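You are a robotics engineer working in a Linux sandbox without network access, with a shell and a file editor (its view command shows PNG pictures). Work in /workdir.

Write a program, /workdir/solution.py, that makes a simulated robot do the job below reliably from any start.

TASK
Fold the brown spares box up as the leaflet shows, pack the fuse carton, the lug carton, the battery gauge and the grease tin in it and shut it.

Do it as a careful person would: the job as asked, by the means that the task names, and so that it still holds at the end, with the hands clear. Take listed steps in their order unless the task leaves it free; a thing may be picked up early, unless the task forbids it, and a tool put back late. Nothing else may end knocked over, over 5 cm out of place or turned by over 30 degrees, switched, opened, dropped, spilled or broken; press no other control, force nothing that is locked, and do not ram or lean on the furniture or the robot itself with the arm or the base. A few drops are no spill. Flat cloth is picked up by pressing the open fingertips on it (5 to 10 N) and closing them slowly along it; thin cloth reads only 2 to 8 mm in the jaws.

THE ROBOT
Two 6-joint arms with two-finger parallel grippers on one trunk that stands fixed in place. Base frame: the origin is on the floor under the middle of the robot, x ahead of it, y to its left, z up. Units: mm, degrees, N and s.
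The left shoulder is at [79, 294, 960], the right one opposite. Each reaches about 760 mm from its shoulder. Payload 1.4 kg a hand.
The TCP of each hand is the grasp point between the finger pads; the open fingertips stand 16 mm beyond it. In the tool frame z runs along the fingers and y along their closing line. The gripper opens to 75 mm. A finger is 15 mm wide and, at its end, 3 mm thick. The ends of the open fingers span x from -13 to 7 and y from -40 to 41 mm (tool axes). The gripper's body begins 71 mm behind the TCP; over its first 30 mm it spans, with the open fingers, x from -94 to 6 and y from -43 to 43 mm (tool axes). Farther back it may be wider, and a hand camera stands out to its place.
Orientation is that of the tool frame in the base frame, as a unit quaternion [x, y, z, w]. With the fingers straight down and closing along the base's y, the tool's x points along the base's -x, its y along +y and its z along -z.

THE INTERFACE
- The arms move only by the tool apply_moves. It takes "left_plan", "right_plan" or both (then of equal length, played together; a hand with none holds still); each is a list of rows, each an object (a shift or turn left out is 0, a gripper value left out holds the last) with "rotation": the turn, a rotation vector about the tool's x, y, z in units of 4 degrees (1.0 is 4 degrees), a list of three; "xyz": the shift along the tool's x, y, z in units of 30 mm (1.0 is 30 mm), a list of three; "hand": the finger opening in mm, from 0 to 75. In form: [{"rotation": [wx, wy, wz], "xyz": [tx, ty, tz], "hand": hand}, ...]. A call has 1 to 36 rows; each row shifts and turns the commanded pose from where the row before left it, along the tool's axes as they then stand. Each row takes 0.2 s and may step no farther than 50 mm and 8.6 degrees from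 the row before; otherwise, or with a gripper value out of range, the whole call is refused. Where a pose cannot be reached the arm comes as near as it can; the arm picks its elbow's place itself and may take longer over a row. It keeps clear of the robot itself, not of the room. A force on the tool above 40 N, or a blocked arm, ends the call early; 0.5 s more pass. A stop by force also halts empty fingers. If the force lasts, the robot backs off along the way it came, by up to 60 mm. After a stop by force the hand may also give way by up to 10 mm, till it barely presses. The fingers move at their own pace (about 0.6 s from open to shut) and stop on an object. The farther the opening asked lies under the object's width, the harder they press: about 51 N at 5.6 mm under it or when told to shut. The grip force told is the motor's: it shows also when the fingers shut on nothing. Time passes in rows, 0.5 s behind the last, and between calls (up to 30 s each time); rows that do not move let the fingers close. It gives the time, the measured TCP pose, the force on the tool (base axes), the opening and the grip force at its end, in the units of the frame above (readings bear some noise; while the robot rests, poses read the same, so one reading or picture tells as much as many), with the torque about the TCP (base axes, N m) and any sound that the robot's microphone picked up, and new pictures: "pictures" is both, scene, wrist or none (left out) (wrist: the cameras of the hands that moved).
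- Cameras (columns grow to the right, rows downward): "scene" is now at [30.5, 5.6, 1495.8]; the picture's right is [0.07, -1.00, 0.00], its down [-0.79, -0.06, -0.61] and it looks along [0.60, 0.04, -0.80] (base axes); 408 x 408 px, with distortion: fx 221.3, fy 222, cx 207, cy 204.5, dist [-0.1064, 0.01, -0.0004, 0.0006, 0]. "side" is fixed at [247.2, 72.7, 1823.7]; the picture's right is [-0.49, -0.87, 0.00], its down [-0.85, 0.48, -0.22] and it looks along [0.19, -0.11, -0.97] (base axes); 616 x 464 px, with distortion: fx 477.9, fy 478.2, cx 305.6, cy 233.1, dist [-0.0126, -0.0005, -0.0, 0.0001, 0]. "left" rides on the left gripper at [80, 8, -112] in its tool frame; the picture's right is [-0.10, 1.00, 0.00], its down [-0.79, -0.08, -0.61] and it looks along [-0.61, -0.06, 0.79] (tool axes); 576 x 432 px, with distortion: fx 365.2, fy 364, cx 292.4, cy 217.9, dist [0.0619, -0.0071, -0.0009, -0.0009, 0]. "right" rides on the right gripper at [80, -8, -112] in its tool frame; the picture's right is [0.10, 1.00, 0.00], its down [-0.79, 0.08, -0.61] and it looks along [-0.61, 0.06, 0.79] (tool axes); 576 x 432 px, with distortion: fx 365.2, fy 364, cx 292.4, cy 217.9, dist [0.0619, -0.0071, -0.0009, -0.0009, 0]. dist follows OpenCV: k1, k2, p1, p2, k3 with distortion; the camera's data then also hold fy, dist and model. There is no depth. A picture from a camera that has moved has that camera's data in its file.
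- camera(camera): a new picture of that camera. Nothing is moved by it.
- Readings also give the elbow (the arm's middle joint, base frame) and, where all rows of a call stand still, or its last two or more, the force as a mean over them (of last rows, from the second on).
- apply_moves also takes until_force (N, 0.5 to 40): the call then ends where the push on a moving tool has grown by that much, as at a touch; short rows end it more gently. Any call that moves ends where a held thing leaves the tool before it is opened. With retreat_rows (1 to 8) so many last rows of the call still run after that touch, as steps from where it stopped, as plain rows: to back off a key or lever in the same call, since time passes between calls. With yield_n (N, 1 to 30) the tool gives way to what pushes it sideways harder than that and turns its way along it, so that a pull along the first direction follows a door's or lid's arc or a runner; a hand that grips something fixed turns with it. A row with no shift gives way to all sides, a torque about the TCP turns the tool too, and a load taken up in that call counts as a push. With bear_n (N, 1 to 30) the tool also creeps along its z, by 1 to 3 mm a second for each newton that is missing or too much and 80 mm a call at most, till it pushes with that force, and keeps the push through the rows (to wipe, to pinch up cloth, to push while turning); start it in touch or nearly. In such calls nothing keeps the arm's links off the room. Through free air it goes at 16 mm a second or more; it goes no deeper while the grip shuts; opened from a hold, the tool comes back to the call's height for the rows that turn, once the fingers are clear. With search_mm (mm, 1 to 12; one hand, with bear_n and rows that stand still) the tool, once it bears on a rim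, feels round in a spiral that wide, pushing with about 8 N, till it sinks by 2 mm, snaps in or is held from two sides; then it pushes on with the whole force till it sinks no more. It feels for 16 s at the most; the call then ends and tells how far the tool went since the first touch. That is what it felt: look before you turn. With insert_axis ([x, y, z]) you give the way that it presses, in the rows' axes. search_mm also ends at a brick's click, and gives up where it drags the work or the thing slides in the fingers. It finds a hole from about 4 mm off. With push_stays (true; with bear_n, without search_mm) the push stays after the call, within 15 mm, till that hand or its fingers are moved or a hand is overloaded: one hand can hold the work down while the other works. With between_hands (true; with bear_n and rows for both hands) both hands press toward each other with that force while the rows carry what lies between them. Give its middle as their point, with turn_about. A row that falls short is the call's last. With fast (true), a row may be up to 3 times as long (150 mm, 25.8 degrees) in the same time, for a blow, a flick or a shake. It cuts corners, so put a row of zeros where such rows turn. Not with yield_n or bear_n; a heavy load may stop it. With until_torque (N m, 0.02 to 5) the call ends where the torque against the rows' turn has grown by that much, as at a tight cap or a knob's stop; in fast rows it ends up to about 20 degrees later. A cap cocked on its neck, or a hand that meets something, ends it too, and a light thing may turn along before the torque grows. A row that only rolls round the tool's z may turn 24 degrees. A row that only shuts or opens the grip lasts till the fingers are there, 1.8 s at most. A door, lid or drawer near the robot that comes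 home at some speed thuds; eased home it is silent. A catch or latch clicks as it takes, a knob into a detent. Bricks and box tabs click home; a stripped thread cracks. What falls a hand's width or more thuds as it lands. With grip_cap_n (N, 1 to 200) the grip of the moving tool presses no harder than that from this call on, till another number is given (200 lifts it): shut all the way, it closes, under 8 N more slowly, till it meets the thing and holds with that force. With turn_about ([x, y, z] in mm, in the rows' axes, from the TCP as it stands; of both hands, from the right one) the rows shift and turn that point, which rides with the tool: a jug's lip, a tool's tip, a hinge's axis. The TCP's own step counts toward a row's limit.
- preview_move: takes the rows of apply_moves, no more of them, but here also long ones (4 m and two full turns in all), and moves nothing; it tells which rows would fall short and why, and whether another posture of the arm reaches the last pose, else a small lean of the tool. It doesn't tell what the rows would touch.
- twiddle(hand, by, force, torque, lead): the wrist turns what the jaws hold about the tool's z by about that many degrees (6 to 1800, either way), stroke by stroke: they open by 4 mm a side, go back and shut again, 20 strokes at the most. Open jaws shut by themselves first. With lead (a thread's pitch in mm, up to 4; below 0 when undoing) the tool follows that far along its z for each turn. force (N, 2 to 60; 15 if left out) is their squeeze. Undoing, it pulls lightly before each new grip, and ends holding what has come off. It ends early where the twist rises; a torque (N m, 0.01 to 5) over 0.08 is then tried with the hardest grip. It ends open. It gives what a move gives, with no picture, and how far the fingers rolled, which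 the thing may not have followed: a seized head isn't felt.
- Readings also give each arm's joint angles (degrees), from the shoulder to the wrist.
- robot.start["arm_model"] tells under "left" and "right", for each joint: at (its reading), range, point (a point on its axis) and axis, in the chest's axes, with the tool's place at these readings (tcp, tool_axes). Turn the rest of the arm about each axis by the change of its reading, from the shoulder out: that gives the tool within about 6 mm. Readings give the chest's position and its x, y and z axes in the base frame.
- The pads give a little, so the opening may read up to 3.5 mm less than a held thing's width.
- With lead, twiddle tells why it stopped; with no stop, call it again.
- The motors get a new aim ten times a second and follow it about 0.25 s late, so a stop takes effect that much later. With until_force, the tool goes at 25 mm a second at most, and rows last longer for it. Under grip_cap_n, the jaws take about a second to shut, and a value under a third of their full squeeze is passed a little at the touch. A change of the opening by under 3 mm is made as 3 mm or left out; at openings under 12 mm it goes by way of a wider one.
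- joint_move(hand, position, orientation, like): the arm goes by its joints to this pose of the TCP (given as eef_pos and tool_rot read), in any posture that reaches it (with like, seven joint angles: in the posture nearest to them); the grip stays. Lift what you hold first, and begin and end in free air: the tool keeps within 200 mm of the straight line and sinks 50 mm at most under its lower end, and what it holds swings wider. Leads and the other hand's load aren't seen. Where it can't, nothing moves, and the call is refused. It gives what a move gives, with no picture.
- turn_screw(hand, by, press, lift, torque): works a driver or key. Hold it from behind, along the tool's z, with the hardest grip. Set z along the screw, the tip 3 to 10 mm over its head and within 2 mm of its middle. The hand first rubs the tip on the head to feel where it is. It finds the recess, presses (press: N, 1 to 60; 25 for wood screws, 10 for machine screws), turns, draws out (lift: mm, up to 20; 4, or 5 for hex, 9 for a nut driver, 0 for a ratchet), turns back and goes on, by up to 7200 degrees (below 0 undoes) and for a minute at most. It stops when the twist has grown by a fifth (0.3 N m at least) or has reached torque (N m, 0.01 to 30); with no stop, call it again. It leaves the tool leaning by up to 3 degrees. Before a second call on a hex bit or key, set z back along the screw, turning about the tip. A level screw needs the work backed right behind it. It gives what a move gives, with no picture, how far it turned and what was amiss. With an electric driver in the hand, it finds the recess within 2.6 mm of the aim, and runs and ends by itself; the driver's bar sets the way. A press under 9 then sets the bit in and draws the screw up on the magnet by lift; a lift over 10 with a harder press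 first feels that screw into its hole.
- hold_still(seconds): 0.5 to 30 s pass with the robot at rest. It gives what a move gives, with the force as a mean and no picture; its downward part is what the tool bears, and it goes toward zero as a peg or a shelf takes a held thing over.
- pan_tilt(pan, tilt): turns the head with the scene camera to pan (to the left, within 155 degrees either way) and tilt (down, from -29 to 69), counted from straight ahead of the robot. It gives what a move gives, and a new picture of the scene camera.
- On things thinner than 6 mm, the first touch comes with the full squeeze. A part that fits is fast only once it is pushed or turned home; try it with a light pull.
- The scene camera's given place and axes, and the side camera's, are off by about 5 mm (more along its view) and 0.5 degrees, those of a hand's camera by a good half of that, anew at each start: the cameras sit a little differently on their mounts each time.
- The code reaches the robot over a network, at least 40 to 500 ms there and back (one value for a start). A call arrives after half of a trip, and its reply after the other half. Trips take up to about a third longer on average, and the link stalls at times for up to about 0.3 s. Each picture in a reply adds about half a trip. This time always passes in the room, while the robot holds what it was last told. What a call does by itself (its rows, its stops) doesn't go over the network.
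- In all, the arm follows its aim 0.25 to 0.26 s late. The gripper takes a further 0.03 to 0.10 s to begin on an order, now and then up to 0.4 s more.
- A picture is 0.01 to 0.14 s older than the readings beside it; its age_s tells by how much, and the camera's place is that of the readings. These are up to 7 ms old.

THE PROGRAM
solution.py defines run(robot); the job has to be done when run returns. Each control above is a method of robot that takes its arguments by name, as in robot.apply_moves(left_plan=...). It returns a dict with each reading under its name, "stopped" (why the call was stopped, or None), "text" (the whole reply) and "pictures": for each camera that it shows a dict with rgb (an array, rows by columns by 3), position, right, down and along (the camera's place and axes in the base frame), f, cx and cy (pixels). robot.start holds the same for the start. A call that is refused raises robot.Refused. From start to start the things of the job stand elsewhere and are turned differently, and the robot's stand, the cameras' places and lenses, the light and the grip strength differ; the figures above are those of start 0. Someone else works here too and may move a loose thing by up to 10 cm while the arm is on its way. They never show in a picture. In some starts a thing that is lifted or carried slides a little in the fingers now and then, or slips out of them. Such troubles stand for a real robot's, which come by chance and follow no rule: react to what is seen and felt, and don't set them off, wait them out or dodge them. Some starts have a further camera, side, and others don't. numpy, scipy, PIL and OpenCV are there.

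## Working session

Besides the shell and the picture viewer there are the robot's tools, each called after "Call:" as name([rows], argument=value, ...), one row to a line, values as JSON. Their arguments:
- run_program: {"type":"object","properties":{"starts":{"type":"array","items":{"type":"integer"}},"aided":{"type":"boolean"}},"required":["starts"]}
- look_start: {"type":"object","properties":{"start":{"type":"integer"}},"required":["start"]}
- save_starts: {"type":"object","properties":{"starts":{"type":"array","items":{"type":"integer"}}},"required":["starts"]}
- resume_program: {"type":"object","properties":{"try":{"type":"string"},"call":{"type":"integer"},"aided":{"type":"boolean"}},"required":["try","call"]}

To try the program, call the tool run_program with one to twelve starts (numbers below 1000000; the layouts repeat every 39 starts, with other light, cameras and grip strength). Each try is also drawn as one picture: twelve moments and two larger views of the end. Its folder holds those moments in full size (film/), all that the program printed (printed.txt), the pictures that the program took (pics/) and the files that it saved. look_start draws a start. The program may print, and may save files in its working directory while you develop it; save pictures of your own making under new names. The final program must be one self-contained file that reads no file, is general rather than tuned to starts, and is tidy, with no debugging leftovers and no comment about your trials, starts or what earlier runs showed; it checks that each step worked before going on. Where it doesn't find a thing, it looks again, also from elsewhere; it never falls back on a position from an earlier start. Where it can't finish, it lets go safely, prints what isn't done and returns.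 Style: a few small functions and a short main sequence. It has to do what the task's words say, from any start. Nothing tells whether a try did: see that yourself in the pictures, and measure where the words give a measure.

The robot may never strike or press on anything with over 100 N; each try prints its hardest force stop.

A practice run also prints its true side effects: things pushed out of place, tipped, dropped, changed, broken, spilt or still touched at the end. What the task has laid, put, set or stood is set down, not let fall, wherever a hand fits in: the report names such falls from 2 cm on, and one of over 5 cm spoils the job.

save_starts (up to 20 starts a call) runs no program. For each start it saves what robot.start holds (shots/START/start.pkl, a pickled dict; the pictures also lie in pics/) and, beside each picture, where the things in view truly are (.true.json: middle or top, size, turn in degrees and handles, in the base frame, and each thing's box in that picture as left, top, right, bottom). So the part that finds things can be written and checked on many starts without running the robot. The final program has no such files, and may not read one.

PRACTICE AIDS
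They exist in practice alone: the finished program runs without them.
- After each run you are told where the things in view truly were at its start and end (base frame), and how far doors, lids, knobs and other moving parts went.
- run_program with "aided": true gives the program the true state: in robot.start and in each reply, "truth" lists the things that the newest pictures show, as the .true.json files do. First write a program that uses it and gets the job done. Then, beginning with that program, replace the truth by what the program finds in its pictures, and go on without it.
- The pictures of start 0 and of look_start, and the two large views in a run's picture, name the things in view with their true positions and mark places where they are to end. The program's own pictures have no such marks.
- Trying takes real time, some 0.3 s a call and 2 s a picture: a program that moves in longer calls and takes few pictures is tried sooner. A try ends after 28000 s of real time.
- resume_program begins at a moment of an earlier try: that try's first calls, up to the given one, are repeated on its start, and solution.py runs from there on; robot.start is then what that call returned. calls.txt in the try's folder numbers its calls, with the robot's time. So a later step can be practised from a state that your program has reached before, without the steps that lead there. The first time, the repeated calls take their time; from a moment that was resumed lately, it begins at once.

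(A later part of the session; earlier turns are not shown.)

```bash
cd /workdir && cat src/l_pack.py src/e_find.py; cat dev/t14.py dev/common.py
```

```text
def other_items(world, item):
    return np.array([other.balls() for other in world.items.values() if other.name != item.name])


def grasp_rooms(world, item, ways):
    """The room that each arm has to take or set down an item in each of these ways."""
    steps = stack([stack([item.grasp(way, 24), item.grasp(way, 24, 75), item.hover(way)]) for way in ways])
    others, hands = other_items(world, item), hand_balls(*steps.parts[:3])
    fixed = 3 * np.minimum(world.box.gap(hands, world.box.flat()), gap(hands, others) + 2)
    return np.array([np.minimum(fixed, arm_room(world, arm, steps, items=others)).min(-1) for arm in world.arms])


def pick(world, arm, name, ways):
    """Take an item in the best of these ways, and lift it."""
    for _ in range(4):
        item = world.items[name]
        rooms = grasp_rooms(world, item, ways)[world.arms.index(arm)]
        if rooms.max() < 0:
            break
        way = ways[rooms.argmax()]
        travel(world, arm, item.hover(way))
        seen = world.look_at(arm, item)
        if norm((seen.place - item.place) * (1, 1, .5)) < 20:
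            arm.go(seen.grasp(way, 24, 25), pace=15)
            arm.go(seen.grasp(way, 24), pace=5)
            arm.grip = 22
            arm.wait(7)
            arm.go(seen.grasp(way, 0, 75), pace=10)
            check_grip(arm, item, way)
            arm.taken = world.items.pop(name), way
            return
    raise Trouble('the %s could not be picked up' % name)


def check_grip(arm, item, way):
    if abs(arm.width + 1 - item.width(way[0])) > 5:
        raise Trouble('the %s is not in the fingers' % item.name)


def lowers(arm, item, way, up):
    """Whether a held item comes down freely to this height over a place."""
    arm.go(item.grasp(way, 0, up), pace=6)
    check_grip(arm, item, way)
    print(' v%.0f' % (arm.pose().p[2] - arm.step.p[2]), end='')  #DEV
    return arm.pose().p[2] < arm.step.p[2] + 8


def set_down(arm, item, way):
    """Lower a held item till it stands, and let go."""
    arm.go(item.grasp(way, 0, 4), pace=8)
    lowers(arm, item, way, -3)
    arm.grip, arm.taken = 0, None
    arm.go(item.grasp(way, 10), pace=3)
    arm.wait(2)
    arm.go(item.grasp(way, 10, 30), item.grasp(way, 10, 75), pace=12)


def put_down(world, arm, item, way):
    check_grip(arm, item, way)
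    travel(world, arm, item.grasp(way, 0, 75), 25)
    set_down(arm, item, way)


class Pack(Task):
    """Lower an item into the box where there is most room, and slide it back to its place."""
    touches, TILTS = ['base'], (0, 15, -15, 30, -30)

    def __init__(self, world, name, after):
        self.world, self.name, self.after = world, name, after
        self.item = self.berth(Box(0, 0, 0))
        self.ways = [(.2 * abs(tilt), (turn - self.item.yaw, tilt)) for turn in (90, 270) for tilt in self.TILTS]

    def __str__(self):
        return 'packing the ' + self.name

    def done(self, box):
        return self.name in self.world.packed

    def berth(self, box, short=0):
        x, y, yaw = ITEMS[self.name][1]
        return Item(self.name, *box.at(x, y - short)[:2], box.yaw + yaw, TABLE + 2 * HALF)

    def path(self, box, way):
        return [self.berth(box, short).grasp(way, 10, up) for short, up in ((8, 75), (8, 30), (0, 0))]

    def picks(self, way):
        return [(turn, way[1]) for turn in self.item.turns(self.item.width(way[0]))]

    def limits(self, world, places):
        box, body = world.box.moved(0, 0, 0), [name for name in PANELS if 'back' not in lineage(name)]
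        by_lid = [box.gap(hand_balls(*self.path(box, way)[-1].parts[:3]), body) - 8 for _, way in self.ways]
        picking = [grasp_rooms(world, world.items[self.name], self.picks(way)).max(1) for _, way in self.ways]
        return np.minimum(np.transpose(picking), 2 * np.array(by_lid))

    def awkward(self, item, need=AMPLE):
        return grasp_rooms(self.world, item, self.picks(self.ways[0][1])).max() < need

    def holds_already(self, item):
        """Whether the item lies in the box: at its place, or where no hand can get at it."""
        box = self.world.box
        place = ((vec(item.x, item.y, 0) - box.t) @ box.R)[:2]
        near = (abs(place - self.item.place[:2] - (0, 3)) < 12).all()
        return (abs(place) < (85, 62)).all() and (near or self.awkward(item, ENOUGH))

    def enter(self, arm, box, way):
        """Find a way down between the front wall and what is packed; gives the item's place at the bottom."""
        short = 22 if self.item.y > 0 else 8
        for _ in range(4):
            place = self.berth(box, short)
            arm.go(place.grasp(way, 0, 60), pace=12)
            if not lowers(arm, place, way, 30):
                short -= 7
            elif not lowers(arm, place, way, 4):
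                short += 7
            else:
                return self.berth(box, short - 8 if self.item.y < 0 else 0)
            arm.go(place.grasp(way, 0, 60), pace=12)
        raise Trouble('the %s does not go into the box' % self.name)

    def do(self, world, arm, way, _):
        pick(world, arm, self.name, self.picks(way))
        travel(world, arm, self.path(world.box, way)[0], 25)
        place = self.enter(arm, world.look(arm), way)
        set_down(arm, place, way)
        arm.go(place.grasp(way, 40, 75))
        seen, fit = place.fitted(HandView(arm), 20, 20)
        print(' packed', ((seen.place - place.place) @ world.box.R).round(), '%.2f' % fit, end='')  #DEV
        if fit > .42 and self.holds_already(seen):
            world.packed.add(self.name)
        elif fit > .42:
            world.items[self.name] = seen


def set_aside(world, arm, ways, there, way):
    pick(world, arm, there.name, ways)
    put_down(world, arm, there, way)
    park(world, arm)


def drawing_near(world, item):
    """A move that draws an item toward an arm and away from the box, or None."""
    top, root = vec(item.x, item.y, TABLE + item.size[2]), ROOTS['left' if item.y > world.box.y else 'right']
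    shifts, others = 80 * turned(np.arange(0, 360, 20)[:, None] * EZ)[..., 0], other_items(world, item)
    ends = with_radii(top + shifts, 40)[:, None]
    merit = least(world.box.gap(ends), gap(ends, others) + 50, top[0] + shifts[:, 0] - world.table.edge, 110)
    shift = shifts[np.argmax(merit - norm(top + shifts - root).clip(480))]
    grip = best_tow(world, world.arms, top[None], shift, others)
    return grip and partial(tow, world, grip)


def clearing(world, item, path):
    """A move that takes an item within easy reach and out of the way of the box on this path, or None."""
    ways = [(turn, tilt) for turn in item.turns() for tilt in (0, 15, -15, 30, -30, 45, -45)]
    rooms = grasp_rooms(world, item, ways)
    if rooms.max() < ENOUGH:
        return drawing_near(world, item)
    i, k = np.unravel_index((rooms - [.3 * abs(tilt) for _, tilt in ways] + 99 * (rooms >= ENOUGH)).argmax(), rooms.shape)
    arm, ways = world.arms[i], [(turn, ways[k][1]) for turn in item.turns(item.width(ways[k][0]))]
    spots = GRID[::8, ::8][world.free[::8, ::8]]
    clear = world.box.moved(0, 0, 0).gap(unplaced(path, with_radii(spots, 46)[None])[:, :, None]).min(0)
    clear = np.minimum(clear, gap(with_radii(spots, 0)[:, None], other_items(world, item)))
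    merit = np.minimum(clear, 150) + .3 * abs(spots[:, 1]) - abs(norm((spots - arm.root)[:, :2]) - 380)
    for need, spot in itertools.product((AMPLE, ENOUGH), [spots[k] for k in np.argsort(-merit) if clear[k] > 55][:15]):
        for yaw in range(0, 180, 30):
            there = Item(item.name, *spot[:2], yaw)
            room = grasp_rooms(world, there, ways)[i]
            if room.max() > need and (need < AMPLE or not Pack(world, item.name, []).awkward(there)):
                return partial(set_aside, world, arm, ways, there, ways[room.argmax()])


def all_tasks(world):
    lifts = [Pinch(('side', s), 48, 35, 24) for s in (1, -1)]
    sides = [Wall(lift.name, 82, [lift], .8, 2) for lift in lifts]
    ears = [Ear((name, s), 78, sides) for name in ('front ear', 'back ear') for s in (1, -1)]
    top = TopPinch(ears[:2], ears[2:])
    front = Roll([top])
    starts = [Pinch(name, 39.2, 33, 15, [front]) for name in (('wing', 1), ('wing', -1), 'flap')]
    wings = [Wall(start.name, 82, [start], 1, 20) for start in starts[:2]]
    lift = Lift(starts + wings + ears[2:])
    back = Raise([lift])
    packs = [Pack(world, name, [back]) for name in list(ITEMS)[:2]]
    packs += [Pack(world, name, [behind]) for name, behind in zip(list(ITEMS)[2:], packs)]
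    return lifts + sides + ears + [top, front] + starts + wings + [lift, back] + packs + [Shut(packs)]
# ---------------------------------------------------------------- finding things in the head camera's picture

CELL = 4
GRID = np.stack(np.meshgrid(np.arange(0, 1100, CELL), np.arange(-800, 800, CELL), [TABLE], indexing='ij'), -1)[:, :, 0]


def white_balance(picture):
    """The gains that give the table its usual blue in a camera's picture."""
    view = View(picture)
    seen = sample(view.rgb, view.pixels(GRID[90:160, 70:330])).reshape(-1, 3) + 1
    tint = seen[:, 0] / seen[:, 2]
    return vec(72, 90, 111) / np.median(seen[tint <= np.nanpercentile(tint, 50)], axis=0)


class Table:
    """The table's near edge and the leaflet that stands on it."""

    def __init__(self, view):
        blue = np.nan_to_num(sample(view.brown, view.pixels(GRID[:, 75:-75])) / -.08).clip(0, 1).mean(1)
        self.edge = GRID[2 + np.argmax(blue[4:150] - blue[:146]), 0, 0] + 10
        pale, along, found = np.log(view.rgb.min(2) + 5), np.arange(-400, 600, 10), []
        xs = self.edge + np.arange(270, 560, CELL)
        for angle in np.arange(-21, 21.1, 1.5):
            R = turned(angle * EZ)
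            line = xs[:, None, None] * EX + along[:, None] * R[:, 1] + TABLE * EZ
            (p0, _), (p1, b1), (_, b2) = ([sample(image, view.pixels(line + d * R[:, 0])) for image in (pale, view.brown)]
                                           for d in (-8, 10, 25))
            foot = np.nan_to_num(least((p1 - p0) / .7, 1.5 - abs(b1) / .07, 1.5 - abs(b2) / .07), nan=.2).clip(0, 1)
            score = cv2.blur(foot, (41, 1))
            i, j = np.unravel_index(score.argmax(), score.shape)
            found.append((score[i, j], angle, *line[i, j]))
        self.score, angle, *foot = max(found)
        self.foot, self.R = np.array(foot), turned(angle * EZ)

    def leaflet_gap(self, balls):
        behind, along, up = np.moveaxis((balls[..., :3] - self.foot) @ self.R, -1, 0)
        return (-least(behind - .35 * up, 225 - abs(along), 290 - up) - balls[..., 3]).min(-1)

    def before_leaflet(self, points):
        """Which points of the table's top no part of the leaflet covers in the picture."""
        behind, along, _ = np.moveaxis((points - self.foot) @ self.R, -1, 0)
        return (points[..., 0] > self.edge) & (points[..., 0] < self.edge + 660) & (
            (behind < 0) | (abs(along) > 225 + .45 * behind))


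def free_cells(view, table, items):
    """The cells with nothing round them but bare table and these items."""
    bare = (sample(view.brown, view.pixels(GRID)) < -.035) | (gap(with_radii(GRID, 10)[:, :, None], items) < 0)
    bare &= table.before_leaflet(GRID - 10 * EX)
    return cv2.blur(bare.astype(np.float32), (23, 23), borderType=cv2.BORDER_CONSTANT) > .985


def locate(view, table, guess, turns):
    """The box's rough place: where its outline, turned by one of these angles, best covers the brown."""
    brown = np.nan_to_num(sample(view.brown, view.pixels(GRID)) / .06 - .5).clip(-1, 1)
    brown = np.where(table.before_leaflet(GRID), brown, np.minimum(brown, 0)).astype(np.float32)
    brown, half, found = np.pad(brown, 90), 90, []
    for turn in turns:
        box, shape = guess.moved(guess.x, guess.y, guess.yaw + turn), np.zeros((2 * half + 1,) * 2, np.uint8)
        for name in PANELS:
            ray = box.outline(name) - view.t
            seen = view.t + ray * (TABLE - view.t[2]) / ray[:, 2:] - box.t
            cv2.fillConvexPoly(shape, (seen[:, 1::-1] / CELL + half).round().astype(np.int32), 1)
        pattern = 2 * shape.astype(np.float32) - cv2.dilate(shape, np.ones((9, 9), np.uint8))
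        score = cv2.matchTemplate(brown, pattern, cv2.TM_CCORR) / abs(pattern).sum()
        i, j = np.unravel_index(score.argmax(), score.shape)
        found.append((score[i, j], *GRID[i, j, :2], box.yaw))
    return guess.moved(*max(found)[1:])


def match(views, box, reach=4, skip=()):
    return sum(Edges(view, box, reach, skip).score for view in views)


def refolded(views, box, ranges):
    """The box with some creases at those angles of their ranges that match the views best."""
    turns = [(name, None) for name in ranges] + [(PANELS[name][0], name) for name in ranges if PANELS[name][0] in ranges]
    for span in (150, 30, 10)[:1 + 2 * (len(turns) > 1)]:
        for name, child in turns:
            now, (low, high) = box.angles, np.clip(ranges[name], -3 - 45 * ('ear' in title(name)), 112)
            changes = [d for d in range(-span, span + 1, 5) if low < now[name] + d < high]
            tried = [(d, box.bent({name: now[name] + d, **({child: now[child] - d} if child else {})})) for d in changes]
            box = max(tried, key=lambda option: match(views, option[1]) - .1 * abs(option[0]), default=(0, box))[1]
    return box


def settled(views, guess, skip):
    views = list(map(copy, views))
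    box = fit_box(views, guess, (10, 3), (1, .2), reaches=(16, 10, 6, 4, 3), skip=skip)
    return match(views, box, 3, skip), box, views


def find_box(views, table, guess, before):
    """The box in these views (the head's first), or None; before holds the earlier angles of the creases in doubt."""
    for span in (21, 180):
        rough = locate(views[0], table, guess, range(-span, span + 1, 3))
        _, box, seen = max((settled(views, start, before) for start in (guess, rough)), key=lambda option: option[0])
        ranges = {name: np.sort((angle, guess.angles[name])) + vec(-span, span + 14) for name, angle in before.items()}
        box = max((refolded(seen, start, ranges) for start in (box, box.bent(before))[:1 + (len(before) > 1)]),
                  key=partial(match, seen))
        limbs = {lineage(name)[-2] for name in before}
        raised = {name: angle for name, angle in box.angles.items() if abs(angle) > 3}
        box = fit_box(seen, box, (3, 1), (1, .2), {n: 3 for n in {**raised, **before} if limbs & set(lineage(n))})
        if agrees(box):
            return box
        before = {**{name: guess.angles[name] for name in raised}, **before}
def trial(robot):
    w=begin(robot); count=[0]
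    def limited(world,move,f=note):
        f(world,move); count[0]+=move.func is not perform
        assert count[0]<32 and (move.func is not perform or len(move.args[1].tried)<(8 if isinstance(move.args[1],Pinch) else 3)) and world.arms[0].reply['time']<3000
    globals()['note']=limited
    work(w,TASKS); print(); show(w,'end',full=True)
import pickle,os,time
np.set_printoptions(suppress=True,linewidth=200,precision=1)
SHORT={'inner wall':'iw','wall top':'wt','front wall':'fw','right front ear':'rfe','left front ear':'lfe','right back ear':'rbe','left back ear':'lbe','right side':'rs','left side':'ls','back wall':'bw','lid':'lid','lid flap':'flap','right lid wing':'rw','left lid wing':'lw'}
KEY={'iw':'inner','wt':'top','fw':'front','rfe':('front ear',1),'lfe':('front ear',-1),'rbe':('back ear',1),'lbe':('back ear',-1),'rs':('side',1),'ls':('side',-1),'bw':'back','lid':'lid','flap':'flap','rw':('wing',1),'lw':('wing',-1)}
ITEM_NAMES=('fuse carton','lug carton','battery gauge','grease tin')
def things(o):
    t=o.get('truth'); t=t if isinstance(t,list) else t['things']
    return {x['name'].replace('brown spares box','').strip():x for x in t}
LAST={}; SEEN={}
def mine(t):
    a,b=LAST.get('frame',(ZERO,ZERO)); d=wrap(b[2]-a[2]); return b+turned(d*EZ)@vec(*(t['centre'][:2]-a[:2]),0)+EZ*(t['yaw']+d-b[2])
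def true_box():
    T=LAST; return Box(*mine(T['']),{KEY[v]:T[k]['now'] for k,v in SHORT.items() if k in T})
PLACE=[ZERO]
def report(tag='',full=False):
    T=LAST; now={v:round(T[k]['now']) for k,v in SHORT.items() if k in T}; p=vec(*T['']['centre'][:2],T['']['yaw'])
    ch=[f"{v}={a}" for v,a in now.items() if abs(a-SEEN.get(v,0))>1.5 or full and a]; SEEN.update({v:a for v,a in now.items() if abs(a-SEEN.get(v,0))>1.5})
    if norm((p-PLACE[0])*(1,1,2))>3 or full: ch.insert(0,'%d,%d,%d'%tuple(p)); PLACE[0]=p
    print(' %s[%s%s]'%(tag,' '.join(ch),' tilt%s'%T['']['tilt'] if T['']['tilt'] else ''),end='')
def show(world,tag='',cam=None,full=False):
    world.robot.camera(camera=cam or ('side' if world.side else 'scene')); report(tag,full); return true_box()
def packed_view(view):
    pic=view.pic
    return dict(pic={**pic,'rgb':cv2.imencode('.png',pic['rgb'])[1]},R=view.start[0],t=view.start[1],hidden=np.packbits(np.isnan(view.brown)),gains=view.gains,side=view.side)
def keep(world,kind,views,old,before,**more):
    b=true_box()
    pickle.dump(dict(kind=kind,views=[packed_view(v) for v in views],prior=(old.place,old.angles),true=(b.place,b.angles),before=before,found=(world.box.place,world.box.angles),
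        items={n:mine(LAST[n]) for n in ITEM_NAMES if n in LAST},doing=getattr(world,'doing',''),table=world.table.__dict__,**more),open('look_%04d.pkl'%world.robot.n,'wb'))
def extra(o,n=150):
    return ' | '.join(l for l in o['text'].split('\n') if not l.startswith(('time','left_','right_','chest','head','left joints','right joints','stops so far')))[:n]
def say(arm,box,tag=''):
    s=arm.pose(); print(tag,arm.side[0],'tip',(s.tip()-box.t)@box.R,'err',(s.tip()-arm.step.tip())@box.R,turn_of(s.R@arm.step.R.T)@box.R,'w %.1f'%arm.width,'g%.0f'%arm.reply[arm.side+'_gripper_force'],extra(arm.reply),end='')
def describe(world,move):
    f,a=move.func,move.args
    if f is perform:
        _,task,i,k,h=a; arm,way=world.arms[i],task.ways[k][1]; return 'DO %s %s %s %s'%(task,arm.side[0],np.hstack(way).round().astype(int),'' if h is None else ((h.tip()-world.box.t)@world.box.R).round())
    if f is slide: return 'SLIDE %s %s %s'%(a[2].side[0],a[1].name[1],a[-1][-1].round())
    if f is tow: return 'TOW '+' '.join('%s %s %s'%(g[0].side[0],g[1].tip().round()[:2],g[2].round()[:2]) for g in a[1:])
    return 'ASIDE %s %s'%(a[3].name,a[3].place)
def note(world,move):
    world.doing=describe(world,move); print('\n%d t%.0f'%(world.robot.n,max(a.reply['time'] for a in world.arms)),world.doing,end='')
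    if getattr(world,'auto',None): save(world)
def near_yaw(b,old): return b.moved(b.x,b.y,old.yaw+wrap(b.yaw-old.yaw)) if old else b
def probe(world,arm,box,rear,helper,short=None):
    robot=world.robot
    robot.camera(camera='side' if world.side else 'scene')
    T=LAST; b=true_box(); s=arm.pose(); at=lambda p:((p-b.t)@b.R)[1:].round()
    print('\n  %d'%robot.n,' '.join('%s%.0f'%(SHORT[k]*(k in robot.fresh) or '?',T[k]['now']) for k in ('back wall','lid','lid flap')),'box',((b.t-box.t)@box.R)[:2].round(),'%.0f'%wrap(b.yaw-box.yaw),
        'A',at(s.tip()),'B',at(helper.pose().tip()),'edge',at(b.at(0,307,HALF,'flap')),'' if short is None else short.round(),end='')
RealWorld=World
class World(RealWorld):
    shot=[]
    def __init__(s,robot):
        RealWorld.__init__(s,robot); s.side='side' in robot.start['pictures']; s.auto=True
    def view(s,arm=None):
        v=RealWorld.view(s,arm); v.pic=s.robot.pic; v.start=v.R,v.t; v.gains=arm.gains if arm else s.gains; v.side=arm and arm.side; s.shot=s.shot[-11:]+[v]; return v
    def look(s,arm):
        s.shot=[]; old=s.box
        try: return RealWorld.look(s,arm)
        finally: keep(s,'look',s.shot,old,s.before); d=(s.box.t-true_box().t)@s.box.R; print(' L%d,%d%s'%(round(d[0]),round(d[1]),'?'*(len(s.shot)-1)),end='')
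    def survey(s):
        s.shot=[]; old,before=s.box,s.before
        try: RealWorld.survey(s)
        finally:
            keep(s,'survey',s.shot,old,before); report(); t=true_box(); b=s.box; d=(b.t-t.t)@b.R; dy=wrap(b.yaw-t.yaw)
            off=['%s=%.0f'%(v,b.angles[k]) for v,k in KEY.items() if abs(b.angles[k]-t.angles[k])>5 or k in before and v not in('iw',) and len(before)==1 and abs(b.angles[k]-t.angles[k])>3]
            if norm(d[:2])>4 or abs(dy)>1.5: off.insert(0,'e%.0f,%.0f,%.0f'%(d[0],d[1],dy))
            for n,i in s.items.items():
                if n in LAST and norm((i.place-mine(LAST[n]))[:2])>14: off.append('%s off %.0f'%(n[:3],norm((i.place-mine(LAST[n]))[:2])))
            if len(s.shot)>3: off.append('views%d'%len(s.shot))
            if off: print(' {%s}'%' '.join(off),end='')
_calibrate=calibrate
def calibrate(world,arm):
    m=_calibrate(world,arm); print(' cal %s %.2f'%(arm.side[0],m),end=''); return m
class Counted:
    def __init__(s,r): s.r=r; s.n=0; s.bad=0; s.start=r.start; s.Refused=r.Refused
    def __getattr__(s,k):
        f=getattr(s.r,k)
        def g(**kw):
            s.n+=1; o=f(**kw)
            if k=='camera':
                s.pic=o['pictures'][kw['camera']]
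                if o.get('truth'): s.fresh=things(o); LAST.update(s.fresh)
            if o.get('stopped') or (k!='preview_move' and 'out of reach' in o.get('text','')) or 'leant' in o.get('text',''):
                left='left the tool' in (o.get('stopped') or ''); print(' ~' if left else ' !!%d %s'%(s.n,extra(o,150).replace('approached as far as the arm can','').replace('the force on the tool passed its limit at','').replace('(the readings are from after the stop)','').split('; the comm')[0]),end=''); s.bad+=not left; assert s.bad<15
            for sound in ('click','thud','crack'):
                if sound in o.get('text',''): print(' *'+sound,end='')
            return o
        return g
def save(world):
    r=world.robot; d=[{k:(v.parts if isinstance(v,Step) else v) for k,v in a.__dict__.items() if k not in('robot','path','pair')} for a in world.arms]
    for x in d: x['reply']={k:v for k,v in x['reply'].items() if k!='pictures'}
    os.makedirs('/workdir/dev/ck',exist_ok=True); b=world.box
    W=dict(gains=world.gains,side=world.side,head=world.head,packed=world.packed,heading=world.heading)
    pickle.dump((d,dict(LAST),r.n,world.table.__dict__,W,(b.place,b.angles),{n:i.place for n,i in world.items.items()},[t.tried for t in TASKS]),open('/workdir/dev/ck/%s_%d.pkl'%(os.path.basename(os.getcwd()).replace('_start','s'),r.n),'wb'))
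TASKS=[]
def restore(robot,name):
    d,last,n,T,W,box,items,tried=pickle.load(open('/workdir/dev/ck/%s.pkl'%name,'rb')); LAST.update(last); robot.n=n
    w=World.__new__(World); w.robot=robot; w.arms=[]; w.before={}; w.rng=np.random.default_rng(n); w.auto=True; w.table=Table.__new__(Table); w.table.__dict__.update(T); w.__dict__.update(W)
    w.box=Box(*box[0],box[1]); w.items={n:Item(n,*p) for n,p in items.items()}
    for x in d:
        a=Arm.__new__(Arm); a.creep=0; a.taken=None; a.__dict__.update(x); a.robot=robot; a.step=Step(*x['step']); a.home=Step(*x['home']); a.parked=a.balls(a.home,HAND_OUTLINE)[2:]; w.arms.append(a); a.pair=w.arms
    TASKS[:]=all_tasks(w)
    for t,k in zip(TASKS,tried): t.tried=k
    return w
def begin(robot):
    w=World(robot); TASKS[:]=all_tasks(w); go_home(w); prepare(w); t=vec(*true_box().place); LAST['frame']=t,vec(*w.box.place); print(' frame',(w.box.place-t).round(1),'edge',w.table.edge,end=''); return w
def run(robot):
    try: trial(Counted(robot))
    except Exception:
        import traceback; traceback.print_exc(file=__import__('sys').stdout)
    print('\n'*2500)
def rprobe(world,arm,box,way):
    robot=world.robot; o=arm.reply; robot.camera(camera='side' if world.side else 'scene'); T=LAST; b=true_box(); s=arm.pose()
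    at=lambda p:((p-b.t)@b.R+76.5*EY)[1:].round()
    print('\n  %d'%robot.n,','.join('%.0f%s'%(T[k]['now'],'?'*(k not in robot.fresh)) for k in ('front wall','wall top','inner wall')),'in',at(s.tip(-way[1])),'out',at(s.tip(way[1])),'cmd',at(arm.step.tip(-way[1])),
      'lean%.0f'%np.degrees(np.arcsin(s.R[:,2]@b.R[:,1])),'w%.1f g%.0f'%(arm.width,o[arm.side+'_gripper_force']),'F',(vec(*o[arm.side+'_force'])@b.R).round(),'tab',at(b.at(50,-180.7,HALF,'inner')),'z%.0f'%T['']['centre'][2],T['']['tilt'],end='')
```

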